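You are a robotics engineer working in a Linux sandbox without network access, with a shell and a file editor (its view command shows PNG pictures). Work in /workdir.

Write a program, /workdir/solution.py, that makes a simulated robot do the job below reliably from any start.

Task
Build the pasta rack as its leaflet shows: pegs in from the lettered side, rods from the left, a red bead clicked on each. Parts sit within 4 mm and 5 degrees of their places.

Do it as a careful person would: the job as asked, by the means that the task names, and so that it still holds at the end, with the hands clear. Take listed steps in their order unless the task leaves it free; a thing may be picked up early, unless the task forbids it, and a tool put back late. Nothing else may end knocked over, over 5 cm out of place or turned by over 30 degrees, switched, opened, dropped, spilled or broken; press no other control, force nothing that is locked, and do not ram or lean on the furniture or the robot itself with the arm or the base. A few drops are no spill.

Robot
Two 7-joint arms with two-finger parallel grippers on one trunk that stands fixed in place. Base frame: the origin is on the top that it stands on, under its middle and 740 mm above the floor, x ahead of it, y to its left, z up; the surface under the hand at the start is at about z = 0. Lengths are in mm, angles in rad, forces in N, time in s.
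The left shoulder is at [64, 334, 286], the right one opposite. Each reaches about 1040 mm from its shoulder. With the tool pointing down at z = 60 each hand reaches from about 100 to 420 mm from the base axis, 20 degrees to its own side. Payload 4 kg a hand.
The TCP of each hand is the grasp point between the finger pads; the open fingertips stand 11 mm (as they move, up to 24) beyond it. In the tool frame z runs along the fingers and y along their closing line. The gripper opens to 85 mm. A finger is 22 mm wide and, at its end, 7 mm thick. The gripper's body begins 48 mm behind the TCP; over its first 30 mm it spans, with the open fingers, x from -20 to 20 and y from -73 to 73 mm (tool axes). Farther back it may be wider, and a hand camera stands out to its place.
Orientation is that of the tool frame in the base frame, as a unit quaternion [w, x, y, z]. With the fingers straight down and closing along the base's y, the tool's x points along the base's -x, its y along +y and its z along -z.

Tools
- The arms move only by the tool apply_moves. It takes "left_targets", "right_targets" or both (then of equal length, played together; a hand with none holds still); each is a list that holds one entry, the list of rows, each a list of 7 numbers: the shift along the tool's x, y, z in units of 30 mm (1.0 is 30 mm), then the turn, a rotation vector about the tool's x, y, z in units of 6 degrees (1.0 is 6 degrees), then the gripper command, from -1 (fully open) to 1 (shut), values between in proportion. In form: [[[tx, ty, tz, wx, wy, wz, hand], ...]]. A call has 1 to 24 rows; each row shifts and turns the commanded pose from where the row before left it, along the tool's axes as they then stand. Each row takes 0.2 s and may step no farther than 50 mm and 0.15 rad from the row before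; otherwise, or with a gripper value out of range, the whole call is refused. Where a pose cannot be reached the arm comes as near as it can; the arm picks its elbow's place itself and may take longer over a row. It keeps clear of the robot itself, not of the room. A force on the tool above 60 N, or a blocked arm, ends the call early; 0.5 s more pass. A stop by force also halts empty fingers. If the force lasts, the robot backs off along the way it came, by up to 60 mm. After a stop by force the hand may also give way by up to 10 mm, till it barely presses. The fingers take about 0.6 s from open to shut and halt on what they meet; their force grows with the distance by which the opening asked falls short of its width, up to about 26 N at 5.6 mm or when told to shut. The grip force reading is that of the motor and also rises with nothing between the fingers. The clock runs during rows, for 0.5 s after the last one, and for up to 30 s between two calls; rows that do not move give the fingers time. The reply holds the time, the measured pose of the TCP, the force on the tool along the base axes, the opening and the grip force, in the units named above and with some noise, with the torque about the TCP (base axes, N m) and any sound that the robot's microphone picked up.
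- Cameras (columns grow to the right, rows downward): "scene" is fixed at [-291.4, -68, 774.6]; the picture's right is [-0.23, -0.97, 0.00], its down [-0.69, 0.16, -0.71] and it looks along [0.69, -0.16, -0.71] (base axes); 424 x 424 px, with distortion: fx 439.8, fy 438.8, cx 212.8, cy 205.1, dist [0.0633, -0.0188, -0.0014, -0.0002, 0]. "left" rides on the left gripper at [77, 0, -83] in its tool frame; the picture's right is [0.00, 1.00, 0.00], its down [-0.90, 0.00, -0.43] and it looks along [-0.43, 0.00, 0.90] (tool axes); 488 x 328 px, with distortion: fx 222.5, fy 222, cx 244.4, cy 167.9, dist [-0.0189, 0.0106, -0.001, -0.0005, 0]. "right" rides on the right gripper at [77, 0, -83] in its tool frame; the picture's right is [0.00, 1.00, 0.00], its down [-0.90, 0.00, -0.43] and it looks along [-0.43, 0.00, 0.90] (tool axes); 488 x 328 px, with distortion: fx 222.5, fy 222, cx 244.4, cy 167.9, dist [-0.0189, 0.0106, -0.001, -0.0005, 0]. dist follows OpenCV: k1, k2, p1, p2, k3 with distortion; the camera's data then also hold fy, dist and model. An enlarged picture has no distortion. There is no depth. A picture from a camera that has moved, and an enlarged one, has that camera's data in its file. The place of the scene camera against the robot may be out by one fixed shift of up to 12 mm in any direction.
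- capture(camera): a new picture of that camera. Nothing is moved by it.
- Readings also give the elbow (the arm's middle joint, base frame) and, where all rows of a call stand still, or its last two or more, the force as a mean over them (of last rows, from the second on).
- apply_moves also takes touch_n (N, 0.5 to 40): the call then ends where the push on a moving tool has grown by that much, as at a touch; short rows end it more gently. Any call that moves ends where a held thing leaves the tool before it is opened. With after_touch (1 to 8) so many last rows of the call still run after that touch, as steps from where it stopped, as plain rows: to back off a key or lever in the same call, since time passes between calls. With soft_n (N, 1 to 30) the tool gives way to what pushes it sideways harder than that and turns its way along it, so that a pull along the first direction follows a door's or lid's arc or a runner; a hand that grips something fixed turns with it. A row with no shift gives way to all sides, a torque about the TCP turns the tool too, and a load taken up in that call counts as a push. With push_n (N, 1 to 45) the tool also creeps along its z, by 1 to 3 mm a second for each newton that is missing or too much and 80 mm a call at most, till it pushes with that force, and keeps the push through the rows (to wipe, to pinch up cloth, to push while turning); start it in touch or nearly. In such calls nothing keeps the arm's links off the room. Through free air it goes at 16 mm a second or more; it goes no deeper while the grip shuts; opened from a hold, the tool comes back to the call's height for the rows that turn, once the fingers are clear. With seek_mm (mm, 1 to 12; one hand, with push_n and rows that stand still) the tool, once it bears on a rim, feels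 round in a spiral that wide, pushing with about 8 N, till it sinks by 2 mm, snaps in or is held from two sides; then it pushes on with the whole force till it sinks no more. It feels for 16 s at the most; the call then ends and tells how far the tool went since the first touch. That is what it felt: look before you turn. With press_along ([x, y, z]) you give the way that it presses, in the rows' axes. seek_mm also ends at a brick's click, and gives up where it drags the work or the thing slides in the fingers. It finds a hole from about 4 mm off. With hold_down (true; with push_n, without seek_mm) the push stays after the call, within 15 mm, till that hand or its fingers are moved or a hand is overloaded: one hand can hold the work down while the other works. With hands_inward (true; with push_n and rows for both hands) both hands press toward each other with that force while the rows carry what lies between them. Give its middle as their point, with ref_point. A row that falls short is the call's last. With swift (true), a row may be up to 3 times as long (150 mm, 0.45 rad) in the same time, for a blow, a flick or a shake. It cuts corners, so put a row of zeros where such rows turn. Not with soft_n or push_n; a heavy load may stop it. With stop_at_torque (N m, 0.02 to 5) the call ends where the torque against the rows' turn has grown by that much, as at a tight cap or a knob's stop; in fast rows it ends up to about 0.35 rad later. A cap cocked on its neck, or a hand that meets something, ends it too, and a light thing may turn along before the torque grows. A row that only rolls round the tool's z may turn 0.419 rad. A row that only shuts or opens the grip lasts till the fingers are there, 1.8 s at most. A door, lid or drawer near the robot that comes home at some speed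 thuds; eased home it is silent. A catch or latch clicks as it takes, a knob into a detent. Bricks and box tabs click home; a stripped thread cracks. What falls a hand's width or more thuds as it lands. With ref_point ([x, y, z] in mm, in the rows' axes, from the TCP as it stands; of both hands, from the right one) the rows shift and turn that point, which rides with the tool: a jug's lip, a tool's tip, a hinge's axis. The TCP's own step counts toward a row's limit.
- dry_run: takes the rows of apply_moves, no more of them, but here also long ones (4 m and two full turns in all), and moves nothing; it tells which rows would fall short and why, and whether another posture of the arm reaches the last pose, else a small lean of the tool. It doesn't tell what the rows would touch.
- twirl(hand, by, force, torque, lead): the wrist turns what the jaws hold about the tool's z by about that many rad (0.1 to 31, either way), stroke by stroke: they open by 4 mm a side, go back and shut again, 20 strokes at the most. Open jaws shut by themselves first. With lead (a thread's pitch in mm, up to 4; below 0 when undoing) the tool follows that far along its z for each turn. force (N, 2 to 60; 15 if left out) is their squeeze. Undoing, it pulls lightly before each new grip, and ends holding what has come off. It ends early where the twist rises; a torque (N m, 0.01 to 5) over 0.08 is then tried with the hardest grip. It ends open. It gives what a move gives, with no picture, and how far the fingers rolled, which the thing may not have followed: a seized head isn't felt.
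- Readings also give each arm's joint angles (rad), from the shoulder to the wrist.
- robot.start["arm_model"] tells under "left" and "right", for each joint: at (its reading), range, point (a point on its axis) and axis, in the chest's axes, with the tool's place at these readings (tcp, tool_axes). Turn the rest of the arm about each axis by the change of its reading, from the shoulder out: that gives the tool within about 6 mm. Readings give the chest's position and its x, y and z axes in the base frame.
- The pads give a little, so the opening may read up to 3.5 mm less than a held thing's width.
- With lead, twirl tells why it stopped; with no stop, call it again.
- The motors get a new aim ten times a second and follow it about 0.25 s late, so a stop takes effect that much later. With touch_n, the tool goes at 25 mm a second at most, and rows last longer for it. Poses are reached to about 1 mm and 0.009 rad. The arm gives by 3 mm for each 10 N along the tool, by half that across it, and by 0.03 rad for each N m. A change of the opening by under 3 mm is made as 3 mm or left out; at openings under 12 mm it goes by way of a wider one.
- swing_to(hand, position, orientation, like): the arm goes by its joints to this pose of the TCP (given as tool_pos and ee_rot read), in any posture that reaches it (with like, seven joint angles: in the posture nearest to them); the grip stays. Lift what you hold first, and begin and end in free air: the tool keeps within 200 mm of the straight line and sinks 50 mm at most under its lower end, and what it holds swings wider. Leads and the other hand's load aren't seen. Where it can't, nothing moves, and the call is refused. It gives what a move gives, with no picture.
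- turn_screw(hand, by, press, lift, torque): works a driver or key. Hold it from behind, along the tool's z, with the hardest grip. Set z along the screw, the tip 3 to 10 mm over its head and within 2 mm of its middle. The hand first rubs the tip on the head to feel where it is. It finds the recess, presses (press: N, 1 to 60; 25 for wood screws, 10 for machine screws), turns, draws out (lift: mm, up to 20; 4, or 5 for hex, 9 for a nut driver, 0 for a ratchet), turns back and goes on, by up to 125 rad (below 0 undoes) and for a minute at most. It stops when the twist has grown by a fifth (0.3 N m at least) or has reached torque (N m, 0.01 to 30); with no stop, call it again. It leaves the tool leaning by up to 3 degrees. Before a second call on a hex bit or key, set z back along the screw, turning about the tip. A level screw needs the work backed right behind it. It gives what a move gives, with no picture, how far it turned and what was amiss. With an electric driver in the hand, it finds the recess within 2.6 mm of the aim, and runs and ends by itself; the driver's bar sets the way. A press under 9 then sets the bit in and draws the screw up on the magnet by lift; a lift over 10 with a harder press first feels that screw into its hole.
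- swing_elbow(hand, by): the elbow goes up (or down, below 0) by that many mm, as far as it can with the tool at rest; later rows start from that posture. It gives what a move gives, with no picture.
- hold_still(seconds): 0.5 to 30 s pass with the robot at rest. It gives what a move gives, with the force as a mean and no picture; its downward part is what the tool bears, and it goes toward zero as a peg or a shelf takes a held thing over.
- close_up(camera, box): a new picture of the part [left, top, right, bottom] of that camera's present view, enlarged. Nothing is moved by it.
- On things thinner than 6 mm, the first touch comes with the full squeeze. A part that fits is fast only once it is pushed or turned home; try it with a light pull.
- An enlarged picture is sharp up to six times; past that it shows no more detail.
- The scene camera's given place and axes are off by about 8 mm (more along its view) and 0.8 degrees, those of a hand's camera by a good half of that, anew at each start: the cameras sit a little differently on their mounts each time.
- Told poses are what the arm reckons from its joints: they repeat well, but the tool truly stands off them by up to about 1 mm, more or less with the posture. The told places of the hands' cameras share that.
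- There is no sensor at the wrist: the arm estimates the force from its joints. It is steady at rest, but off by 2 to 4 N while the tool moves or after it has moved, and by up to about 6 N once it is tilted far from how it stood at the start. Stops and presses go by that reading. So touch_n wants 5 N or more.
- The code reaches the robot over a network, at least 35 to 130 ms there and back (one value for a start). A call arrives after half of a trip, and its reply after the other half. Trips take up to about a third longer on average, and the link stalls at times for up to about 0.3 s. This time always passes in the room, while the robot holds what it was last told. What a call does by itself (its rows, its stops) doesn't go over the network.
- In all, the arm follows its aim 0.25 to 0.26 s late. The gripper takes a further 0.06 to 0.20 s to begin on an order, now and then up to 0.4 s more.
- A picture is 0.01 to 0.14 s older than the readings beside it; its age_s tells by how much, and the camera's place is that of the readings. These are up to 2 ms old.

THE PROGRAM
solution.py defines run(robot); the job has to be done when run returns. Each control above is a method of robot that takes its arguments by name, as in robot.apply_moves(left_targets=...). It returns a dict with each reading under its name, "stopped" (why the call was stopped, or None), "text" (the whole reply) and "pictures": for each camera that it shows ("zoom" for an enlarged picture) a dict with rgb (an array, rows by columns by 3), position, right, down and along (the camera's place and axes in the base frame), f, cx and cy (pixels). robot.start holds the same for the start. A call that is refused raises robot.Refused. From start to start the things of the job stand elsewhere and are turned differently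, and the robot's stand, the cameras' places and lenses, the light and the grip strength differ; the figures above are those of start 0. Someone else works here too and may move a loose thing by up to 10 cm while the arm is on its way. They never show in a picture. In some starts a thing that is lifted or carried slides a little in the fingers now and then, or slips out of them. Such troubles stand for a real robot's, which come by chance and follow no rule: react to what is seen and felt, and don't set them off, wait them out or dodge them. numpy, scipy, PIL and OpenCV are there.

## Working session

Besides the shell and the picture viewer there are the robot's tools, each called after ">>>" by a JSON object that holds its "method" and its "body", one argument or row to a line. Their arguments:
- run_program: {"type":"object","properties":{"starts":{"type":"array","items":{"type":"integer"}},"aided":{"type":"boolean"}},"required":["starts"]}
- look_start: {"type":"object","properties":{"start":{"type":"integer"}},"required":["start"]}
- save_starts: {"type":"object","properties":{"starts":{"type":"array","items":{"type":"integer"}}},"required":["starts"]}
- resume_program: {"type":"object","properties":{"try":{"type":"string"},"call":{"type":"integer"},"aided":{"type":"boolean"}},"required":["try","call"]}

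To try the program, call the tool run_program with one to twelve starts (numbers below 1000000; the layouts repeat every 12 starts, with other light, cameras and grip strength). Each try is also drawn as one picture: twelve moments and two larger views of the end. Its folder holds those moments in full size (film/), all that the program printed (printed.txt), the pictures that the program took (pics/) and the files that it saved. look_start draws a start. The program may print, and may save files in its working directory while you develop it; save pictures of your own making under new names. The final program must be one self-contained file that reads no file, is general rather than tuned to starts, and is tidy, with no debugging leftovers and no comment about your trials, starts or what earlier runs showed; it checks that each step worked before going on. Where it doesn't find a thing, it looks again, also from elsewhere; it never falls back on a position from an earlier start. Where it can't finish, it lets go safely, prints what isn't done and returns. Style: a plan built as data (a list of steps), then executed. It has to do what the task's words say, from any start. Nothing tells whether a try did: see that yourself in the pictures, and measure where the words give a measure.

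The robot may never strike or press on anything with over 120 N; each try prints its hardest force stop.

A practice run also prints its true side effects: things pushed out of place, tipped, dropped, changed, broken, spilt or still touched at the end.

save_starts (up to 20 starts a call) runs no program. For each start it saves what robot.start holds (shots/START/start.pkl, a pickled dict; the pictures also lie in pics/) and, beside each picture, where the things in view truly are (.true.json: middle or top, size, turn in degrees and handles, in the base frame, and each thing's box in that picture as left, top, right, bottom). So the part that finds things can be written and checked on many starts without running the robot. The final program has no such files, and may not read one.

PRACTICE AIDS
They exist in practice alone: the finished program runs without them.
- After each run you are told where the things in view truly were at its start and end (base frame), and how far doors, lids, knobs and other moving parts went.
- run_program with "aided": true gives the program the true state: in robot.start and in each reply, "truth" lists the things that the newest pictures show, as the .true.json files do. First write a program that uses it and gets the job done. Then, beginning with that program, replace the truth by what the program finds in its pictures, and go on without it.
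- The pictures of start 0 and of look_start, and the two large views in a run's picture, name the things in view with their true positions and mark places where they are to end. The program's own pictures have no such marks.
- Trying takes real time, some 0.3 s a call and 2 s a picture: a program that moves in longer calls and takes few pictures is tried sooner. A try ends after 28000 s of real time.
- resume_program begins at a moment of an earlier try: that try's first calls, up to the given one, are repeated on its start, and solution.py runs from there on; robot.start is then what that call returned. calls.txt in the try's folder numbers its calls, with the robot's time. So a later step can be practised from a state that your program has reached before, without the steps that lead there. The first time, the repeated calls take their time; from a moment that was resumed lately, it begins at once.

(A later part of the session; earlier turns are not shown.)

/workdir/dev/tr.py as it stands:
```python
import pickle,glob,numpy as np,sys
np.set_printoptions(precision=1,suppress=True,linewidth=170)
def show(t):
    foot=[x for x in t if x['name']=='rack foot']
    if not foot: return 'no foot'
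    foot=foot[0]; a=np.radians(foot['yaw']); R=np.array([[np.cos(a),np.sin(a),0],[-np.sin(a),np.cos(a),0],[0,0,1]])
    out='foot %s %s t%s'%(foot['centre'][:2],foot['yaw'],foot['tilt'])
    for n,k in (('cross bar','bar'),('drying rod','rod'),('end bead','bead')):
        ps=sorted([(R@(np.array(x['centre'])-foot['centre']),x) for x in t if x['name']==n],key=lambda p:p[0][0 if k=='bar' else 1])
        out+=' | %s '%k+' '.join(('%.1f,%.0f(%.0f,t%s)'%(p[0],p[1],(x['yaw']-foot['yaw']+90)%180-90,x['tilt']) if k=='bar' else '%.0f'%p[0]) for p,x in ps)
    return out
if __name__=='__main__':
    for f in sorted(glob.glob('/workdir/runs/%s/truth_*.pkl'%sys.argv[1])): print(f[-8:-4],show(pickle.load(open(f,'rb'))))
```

>>> {"method": "resume_program", "body": {
  "try": "053_start123",
  "call": 918,
  "aided": true
}}

```text
start 123: the program ran to its end; ended at 1334 s after 20 calls; force stops 0; side effects: none; picture: runs/054_start123/film.png
truly, at the start (base frame, mm): rack foot middle [286.0, 206.0, 27.0], turned 19.0 degrees; rack post middle [543.0, -147.0, 9.0], turned 108.0 degrees; cross bar middle [385.0, -182.0, 22.0], turned 4.0 degrees; locking peg middle [308.0, -264.0, 8.0], turned -77.0 degrees; rack post middle [450.0, -240.0, 9.0], turned 88.0 degrees; cross bar middle [323.0, -126.0, 22.0], turned 0.0 degrees; locking peg middle [270.0, -336.0, 8.0], turned -123.0 degrees; drying rod middle [229.0, 479.0, 19.0], turned 2.0 degrees; drying rod middle [275.0, 481.0, 19.0], turned 2.0 degrees; drying rod middle [321.0, 483.0, 19.0], turned 2.0 degrees; drying rod middle [367.0, 485.0, 19.0], turned 2.0 degrees; drying rod middle [413.0, 487.0, 19.0], turned 2.0 degrees; end bead middle [222.0, -37.0, 11.0], turned -134.0 degrees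; end bead middle [197.0, -118.0, 11.0], turned -104.0 degrees; end bead middle [276.0, -104.0, 11.0], turned -155.0 degrees; end bead middle [107.0, -162.0, 11.0], turned 143.0 degrees
truly, at the end (base frame, mm): rack foot middle [394.0, 151.0, 27.0], turned -89.0 degrees; rack post middle [392.0, 266.0, 135.0], turned 91.0 degrees; cross bar middle [397.0, 36.0, 254.0], turned 91.0 degrees; locking peg middle [378.0, 266.0, 39.0], turned -89.0 degrees; rack post middle [397.0, 36.0, 135.0], turned 91.0 degrees; cross bar middle [392.0, 266.0, 254.0], turned -89.0 degrees; locking peg middle [382.0, 36.0, 39.0], turned -89.0 degrees; drying rod middle [438.0, 156.0, 262.0], turned 1.0 degrees; drying rod middle [350.0, 153.0, 262.0], turned 1.0 degrees; drying rod middle [482.0, 157.0, 262.0], turned 1.0 degrees; drying rod middle [306.0, 152.0, 262.0], turned 1.0 degrees; drying rod middle [394.0, 154.0, 262.0], turned 1.0 degrees; end bead middle [353.0, 11.0, 262.0], turned -179.0 degrees; end bead middle [309.0, 9.0, 262.0], turned -179.0 degrees; end bead middle [397.0, 11.0, 262.0], turned -179.0 degrees; end bead middle [485.0, 14.0, 262.0], turned -179.0 degrees
```

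```bash
cd /workdir && python dev/tr.py 054_start123; wc -l src/*.py; cat /tmp/exp1.py; cat dev/y4.py; cat dev/b.sh; cat dev/build.sh
```

```text
0920 foot [390.0, 148.0] -90.0 t0 | bar -113.0,0(-1,t1) 114.0,-0(0,t0) | rod -1 -1 -1 -1 0 | bead 142 142 142 143
0922 foot [390.0, 148.0] -90.0 t0 | bar -113.0,0(-1,t1) 114.0,-0(0,t0) | rod -1 -1 -1 -1 0 | bead 142 142 142 143
0924 foot [390.0, 148.0] -90.0 t0 | bar -113.0,0(-1,t1) 114.0,-0(0,t0) | rod -1 -1 -1 -1 0 | bead 142 142 142 143
0926 foot [390.0, 148.0] -90.0 t0 | bar -113.0,0(-1,t1) 114.0,-0(0,t0) | rod -1 -1 -1 -1 0 | bead 142 142 142 143
0928 foot [390.0, 148.0] -90.0 t0 | bar -114.0,0(-1,t0) 114.0,-0(0,t0) | rod -2 -2 -2 -2 -1 | bead 141 141 141 142
0930 foot [394.0, 151.0] -89.0 t0 | bar -115.0,0(0,t0) 115.0,1(0,t0) | rod -3 -4 -3 -4 -4 | bead 139 139 140 139
0932 foot [394.0, 151.0] -89.0 t0 | bar -115.0,0(0,t0) 115.0,1(0,t0) | rod -3 -3 -3 -4 -4 | bead 140 139 140 139
0934 foot [394.0, 151.0] -89.0 t0 | bar -115.0,0(0,t0) 115.0,1(0,t0) | rod -3 -3 -3 -4 -4 | bead 140 139 140 139
0936 foot [394.0, 151.0] -89.0 t0 | bar -115.0,0(0,t0) 115.0,1(0,t0) | rod -3 -3 -3 -4 -4 | bead 140 139 140 139
0938 foot [394.0, 151.0] -89.0 t0 | bar -115.0,0(0,t0) 115.0,1(0,t0) | rod -3 -3 -3 -4 -4 | bead 140 139 140 139
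   100 src/a_geometry.py
   126 src/b_shapes.py
    89 src/b_shapes2.py
   248 src/c_fit.py
   306 src/d_arms.py
   340 src/e_rig.py
   461 src/f_plan.py
   212 src/g_chart.py
   239 src/h_work.py
   248 src/i_survey.py
   474 src/j_fit.py
   358 src/k_build.py
  3201 total
def EXPERIMENT(b,rig,f,hand,out):
    rig.call('hold_still', seconds=3); truth_line(rig,'waited')
    for k,d in enumerate((5,2,1,1,1,1,1,1)):
        rig.slide(hand,moved(rig.aim[hand],d*out),step=2,touch_n=8); told(rig,hand); truth_line(rig,'push %d'%k)

def truth_line(rig, tag):
    r = rig.robot.capture(camera='scene'); tr = r.get('truth')
    pickle.dump(tr, open('truth_%04d.pkl' % rig.robot.n, 'wb'))
    log('#%d TRUTH %s' % (rig.robot.n, tag))
def run(robot):
    first=robot.start
    robot=Counted(robot); LOG[0]=open('log.txt','w')
    b=restore(robot,'/workdir/runs/053_start123',890); RIG[0]=rig=b.rig; f=b.fitter; robot.n=918
    try:
        rig.call('hold_still', seconds=0.5)
        for h in HANDS: rig.aim[h]=rig.tool(h); rig.asked[h]=0 if rig.opening(h)<3 else rig.opening(h)
        hand='left'; out=-b.rack[BARS[0]].T[:3,0]
        log(rig.tool(hand), out)
        truth_line(rig,'start')
        EXPERIMENT(b,rig,f,hand,out)
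    except Exception:
        log(traceback.format_exc()); print(traceback.format_exc()[-900:])
def told(rig,hand):
    log('  pos',rig.tool(hand)[:3,3].round(1),'F',rig.force(hand),rig.reading['stopped'],[l for l in rig.reading['text'].splitlines() if l.startswith('heard')])
#!/bin/bash
# b.sh [run-folder call]: the development build, resumed from a checkpoint if one is given
cd /workdir; dev/build.sh dev/proto.py dev/notes.py dev/y2.py
if [ -n "$1" ]; then echo "RESUME=('/workdir/runs/$1',$2)" >> solution.py; fi
#!/bin/bash
# build.sh [extra files]: joins the sources into solution.py
cd /workdir; cat src/*.py "$@" > solution.py; python3 -m py_compile solution.py
```

```bash
cd /workdir && cat src/k_build.py
```

```text
# ------------------------------------------------------------------ carrying out the plan

ATTEMPTS, TROUBLES = 12, 45


class Builder:
    """Carries out the steps; each action raises Trouble unless it has seen that it worked."""

    def __init__(self, robot):
        self.rig = Rig(robot)
        self.surveyor, self.worker = Surveyor(self.rig), Worker(self.rig)
        self.fitter, self.planner = Fitter(self.worker), self.worker.planner
        self.rack, self.done, self.place = self.fitter.rack, [], None

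    def loose(self, *kinds):
        return [thing for thing in self.rig.things if thing.kind in kinds and thing not in self.rack.values()]

    def to_do(self):
        return [step for step in PLAN if not any(step is past for past in self.done)]

    def keep_clear(self):
        return [] if self.place is None else [site(self.place, 60)]

    # the actions

    def survey(self, step):
        self.surveyor.survey()

    def stand(self, step):
        """Clears a place at which the arms can do all steps, and stands the foot there."""
        if not self.loose("foot") or any(self.surveyor.missing(kinds) for kinds in STOCK):
            raise Trouble("not all parts are to be found")
        foot = self.loose("foot")[0]
        rehearsal = Rehearsal(self.planner, foot)
        if self.place is None:
            self.place = rehearsal.best_place()
        if self.place is None:
            raise Trouble("there is no place at which the rack can be built")
        for part, detour in itertools.islice(iter(lambda: rehearsal.clearing(self.place), None), 15):
            self.worker.move(part, detour)
        far, angle = apart(foot.T, self.place)
        if far > 10 or angle > 2:
            ways = rehearsal.ways_to_move(self.place, self.planner.picks(foot, self.rig.things, 12))
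            if not ways or len(rehearsal.uncovered(self.place)) < len(rehearsal.parts):
                self.place = None
                raise Trouble("the foot can't be brought to its place")
            self.worker.move(foot, (*min(ways, key=lambda way: way[0])[1:], self.place))
            self.surveyor.calibrate(foot, [], 2)
        self.rack["foot"] = foot

    def stand_anew(self):
        self.done = [past for past in self.done if past.name != "foot"]
        self.rack.clear()
        raise Trouble("the foot has left its place")

    def workable(self, T):
        """Whether, with the foot at T, all steps that are left have a way and the rack shuts no loose part in."""
        rehearsal, change = Rehearsal(self.planner, self.rack["foot"]), T @ inv(self.rack["foot"].T)
        things = rehearsal.fixed + [Thing(part.kind, change @ part.T) for part in self.rack.values()]
        return (all(self.planner.picks(part, things, 1) or not self.planner.picks(part, rehearsal.fixed, 1) for part in self.loose(*STANDOFF))
                and all(rehearsal.feasible(step, T) for step in self.to_do()[::-1] if step.seat is not None))

    def keep_workable(self, step):
        """Where the rack has been pushed so that the rest of the job can't be done, brings it back to where it can."""
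        foot, rack = self.rack["foot"], list(self.rack.values())
        if np.less(apart(foot.T, self.place), (10, 2)).all() and Rehearsal(self.planner, foot).feasible(step, foot.T):
            return
        for _ in range(3):
            note("off place", np.round(apart(foot.T, self.place), 1))
            if self.workable(foot.T):
                self.place = foot.T
                return
            if len(rack) == 1:
                self.stand_anew()
            places = (moved(self.place, far * way) for far in (0, 30, 60) for way in (circle(1)[::3] if far else [X]))
            found = next(((T, *way) for T in places for way in [self.planner.dragging(rack, T)] if way and self.workable(T)), None)
            note("drag to", found and untwist(found[0]))
            if not found:
                return
            self.worker.drag(rack, *found)
            self.check()

    def make_sure(self, part):
        """Looks again which way round a part lies; where its neighbours hide that, after moving it into the open."""
        self.surveyor.study(part)
        detour = not part.sure and self.planner.detour(part, self.keep_clear() + [Thing(part.kind, part.T)])
        if detour:
            self.worker.move(part, detour)
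            self.surveyor.study(part)
        part.sure = True

    def hemming(self, part):
        """The loose neighbours that keep the fingers from a part, alone or together."""
        neighbours, freeing = sorted((t for t in self.loose(*STANDOFF) if t is not part), key=lambda t: -overlap(t, part))[:4], []
        for group in (set(group) for count in range(4) for group in itertools.combinations(neighbours, count)):
            if not any(smaller <= group for smaller in freeing) and self.planner.picks(part, [t for t in self.rig.things if t not in group], 1):
                freeing.append(group)
        return list(dict.fromkeys(t for group in freeing for t in neighbours if t in group))

    def detours(self, step, parts):
        """Moves that may bring a part within reach of its seat: shifting it, tipping it over, or shifting what hems it in."""
        rig, planner, rack = self.rig, self.planner, list(self.rack.values())
        for part in parts:
            yield part, planner.staging(step, self.fitter.seat(step), part, rig.things, rack, self.keep_clear())
        for part in parts:
            for grasp, rest in tippings(part.kind, part.T) if part.kind in ("bar", "bead") else ():
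                picks = planner.picks(part, rig.things, choices=[grasp])
                yield part, picks and planner.staging(step, self.fitter.seat(step), part, rig.things, rack, self.keep_clear(), picks, rest)
        for part in parts:
            for neighbour in self.hemming(part):
                yield neighbour, planner.detour(neighbour, self.keep_clear() + [Thing(t.kind, t.T) for t in (part, neighbour)])
        for part in parts:
            yield part, planner.detour(part, self.keep_clear() + [Thing(part.kind, part.T)])

    def fetch(self, step):
        """Takes a part so that it can go straight to its seat; where none lies handy, first shifts one, or its neighbour."""
        for _ in range(4):
            parts, target, rack = self.loose(step.kind), self.fitter.seat(step), list(self.rack.values())
            if not parts:
                raise Want("no %s is to be found" % step.kind)
            for part in parts:
                if not part.sure:
                    self.make_sure(part)
            found = [(*way, part) for part in parts for way in [self.planner.direct(step, target, part, self.rig.things, rack)] if way]
            if found:
                _, pick, T, grasp, part = min(found, key=lambda entry: entry[0])
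                note("fetch " + step.name, (pick.hand, grasp.tilt, grasp.G[:3, 3].round(), part.middle.round()))
                self.worker.take(part, pick, T, grasp)
                return pick.hand, grasp
            part, detour = next((entry for entry in self.detours(step, parts) if entry[1]), (None, None))
            if not detour:
                break
            self.worker.move(part, detour)
        self.rig.things = [thing for thing in self.rig.things if thing not in parts]
        self.rig.dead_ends.clear()
        raise Want("no %s can be brought to its seat" % step.kind)

    def fit_part(self, step, insert):
        """Brings a part before its seat, has it inserted, lets go of it and looks whether it stays."""
        rig = self.rig
        self.keep_workable(step)
        if step.action == "feed":
            way, grasp = self.fitter.regrip(step)
        else:
            hand, grasp = self.fetch(step)
            way = self.fitter.approach(step, hand, grasp)
        rig.busy = {way.hand}
        self.planner.failed.append(manner(way.hand, grasp))
        insert(step, way.hand, way.trail)
        self.planner.failed.clear()
        rig.busy, self.rack[step.name], self.worker.in_hand = set(), rig.load[way.hand][0], None
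        self.done.append(step)
        if step.kind == "rod":
            self.worker.release(way.hand, grasp.opening, 55 * Z)
        else:
            self.worker.release(way.hand, grasp.width + GAPE / 2, -45 * rig.aim[way.hand][:3, 2])
        self.inspect([step])

    def sink(self, step):
        self.fit_part(step, self.fitter.sink)

    def thread(self, step):
        self.fit_part(step, self.fitter.thread)

    def feed(self, step):
        self.fit_part(step, self.fitter.feed)

    def pin(self, step):
        self.fit_part(step, self.fitter.pin)

    def click(self, step):
        self.inspect([past for past in self.done if past.name in step.mates and past.action == "feed"])
        self.fit_part(step, self.fitter.click)

    def sightings(self, step):
        """For one view of a fitted part after another, whether it shows there in its seat; views that hide it don't count."""
        part = self.rack[step.name]
        views = itertools.chain(self.surveyor.views_at_hand(part), self.surveyor.views_around(part))
        sightings = (self.fitter.see_part(step, view) for view in views)
        return (seen for seen in sightings if seen is not None)

    def gone(self, step):
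        """Whether a fitted part has left its seat: two views that should show it there don't, even with the rack found anew."""
        for again in (False, True):
            if again:
                self.surveyor.find_rack(self.rack["foot"], list(self.rack.values()))
            misses = 0
            for seen in self.sightings(step):
                if seen:
                    return False
                misses += 1
            if misses < 2:
                return False
        return True

    def adopt(self, step):
        """Looks for a part that is nowhere on the table in the step's seat, and takes the step as done if it shows there twice."""
        steps = [s for s in FITTINGS if s.name == step.name]
        part = self.rack[step.name] = Thing(step.kind, self.fitter.seat(steps[-1]))
        self.rig.things.append(part)
        found = False
        try:
            found = len(list(itertools.islice(filter(None, self.sightings(steps[-1])), 2))) == 2
        finally:
            note("adopt " + step.name, found)
            if not found:
                self.rig.things.remove(self.rack.pop(step.name))
        if found:
            self.done += steps[:1] if step.kind == "rod" and self.fitter.lacks(steps[-1]) > CREEP else steps

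    def inspect(self, steps):
        """Looks for the parts of these steps, unless they bear others.

        One that is gone counts as lost, and its steps as not done; a peg that has crept out is pushed back, a rod is to be fed again.
        """
        fitter, amiss = self.fitter, []
        for step in steps[::-1]:
            if any(step.name in past.mates for past in self.done):
                continue
            gone = self.gone(step)
            if not gone and step.kind == "peg" and fitter.lacks(step) > PEG_OUT:
                fitter.tap_home(step)
                gone = self.gone(step)
            if gone:
                self.rig.things.remove(self.rack.pop(step.name))
                self.done = [past for past in self.done if past.name != step.name]
            elif step.action == "feed" and fitter.lacks(step) > CREEP:
                self.done = [past for past in self.done if past is not step]
            elif step.kind != "peg" or fitter.lacks(step) < 2 * PEG_OUT:
                continue
            amiss.append(step.name)
        if amiss:
            raise Trouble("not in its seat: " + ", ".join(amiss))

    def true_up(self, step):
        """Looks the finished rack over, and spreads its cross bars if pressing the beads home has left the posts leaning inward."""
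        for pushes_left in (4, 3, 2, 1, 0):
            self.check()
            marks = np.vstack([carry(self.rack[bar].T, corners(SHAPES["bar"])) for bar in BARS])
            first, last = self.fitter.narrowing(self.surveyor.peer(marks, (280, 340, 400), slopes=(75, 89)))
            note("narrowing", (first.round(1), last.round(1)))
            if max(first, last) < (2 if pushes_left else 3.5):
                return
            if pushes_left:
                self.fitter.spread(BARS[0], BAR_HOLES[3 if last > first else 1] * (1.5 if abs(last - first) > 1.5 else 0.5))
        raise Trouble("the posts lean inward")

    def locate(self):
        """Measures the foot anew, keeping well off the rack till it is found; a bare foot that was moved is to be stood up anew."""
        foot, rack, surveyor = self.rack["foot"], list(self.rack.values()), self.surveyor
        if any(map(self.fitter.see_foot, surveyor.views_at_hand(foot))):
            return
        self.rig.things += self.worker.stand_back(rack)
        try:
            if not any(map(self.fitter.see_foot, surveyor.views_around(foot))):
                surveyor.find_rack(foot, rack)
                if len(rack) == 1:
                    self.stand_anew()
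        finally:
            self.rig.things = [thing for thing in self.rig.things if thing.kind != "room"]

    def fitted(self):
        """The last step that was done for each part on the foot."""
        return list({past.name: past for past in self.done if past.seat is not None}.values())

    def check(self):
        """Looks the whole rack over, as far as it is built."""
        self.locate()
        self.inspect(self.fitted())

    # mending

    def unload(self, hand, step):
        """Frees a hand of its load: a half threaded rod stays in its bar, anything else goes back on the table."""
        rig, (part, H) = self.rig, self.rig.load[hand]
        part.T = rig.sighted(hand) @ H
        if rig.opening(hand) < 3:
            rig.load[hand] = None
            return
        if step.seat is not None and part.kind == step.kind:
            self.fitter.back_out(step, hand)
        if part in self.rack.values():
            self.worker.release(hand, rig.opening(hand) + GAPE, 55 * Z)
        else:
            detour = self.planner.detour(part, [] if part.kind == "foot" else self.keep_clear(), picks=[self.worker.taken[hand]])
            if not detour:
                raise Trouble("there is no place for the %s" % part.kind)
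            part.sure = part.kind not in TELLS
            self.worker.put(hand, detour[3], detour[2])

    def let_go(self, step):
        rig = self.rig
        rig.busy = set()
        for hand in HANDS:
            if rig.load[hand]:
                self.unload(hand, step)
            elif 3 < rig.opening(hand) < 70 and rig.asked[hand] == 0:
                rig.grip(hand, rig.opening(hand) + GAPE)
            self.worker.withdraw(hand)

    def recover(self, step):
        """After a trouble: frees the hands, and finds out anew where the parts are."""
        rig = self.rig
        self.let_go(step)
        if not self.done:
            return
        lost = [thing for thing in rig.things if thing is self.worker.in_hand or thing.kind == "unknown"]
        rig.things, self.worker.in_hand = [thing for thing in rig.things if thing not in lost], None
        if self.rack:
            self.locate()
        if lost or any(self.surveyor.missing(kinds) for kinds in STOCK):
            near = [*self.loose("foot"), *self.rack.values(), *lost]
            self.surveyor.recount(near[-1].middle if near else 340 * X, self.loose("foot", *STANDOFF))
        self.inspect(self.fitted())
        step = self.to_do()[0]
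        if self.rack and step.seat is not None and step.name not in self.rack and any(step.kind in self.surveyor.missing(kinds) for kinds in STOCK):
            self.adopt(step)

    def build(self):
        """Goes through the plan, mending what goes wrong, till all is done or a step has failed too often."""
        failures, shaken = Counter(), False
        while self.to_do() and max(failures.values(), default=0) < ATTEMPTS and sum(failures.values()) < TROUBLES:
            step = self.to_do()[0]
            try:
                if shaken:
                    self.recover(last)
                shaken, last = False, step
                step = self.to_do()[0]
                note("STEP %s %s" % (step.name, step.action), self.rig.reading["clock"])
                getattr(self, step.action)(step)
                if step.seat is None:
                    self.done.append(step)
                self.rig.dead_ends.clear()
            except Exception as trouble:
                print("%s: %s" % (step.name, trouble))
                note("TROUBLE", str(trouble) if isinstance(trouble, Trouble) else "CRASH " + __import__("traceback").format_exc())
                failures[step.name] += 3 if isinstance(trouble, Want) else 1
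                shaken = True

    def finish(self):
        """Lets go of everything, takes the hands clear and tells what is left undone."""
        left = self.to_do()
        tasks = [lambda: self.let_go(left[0] if left else PLAN[-1])] + [lambda hand=hand: self.rig.park(hand) for hand in HANDS if self.done]
        for task in itertools.islice(tasks, 9):
            try:
                task()
            except Exception as trouble:
                print("clearing the hands: %s" % trouble)
                tasks.append(task)
        print("Not done: " + ", ".join(dict.fromkeys(step.name for step in left)) if left else "The rack is built.")


def run(robot):
    builder = Builder(robot)
    builder.build()
    builder.finish()
```

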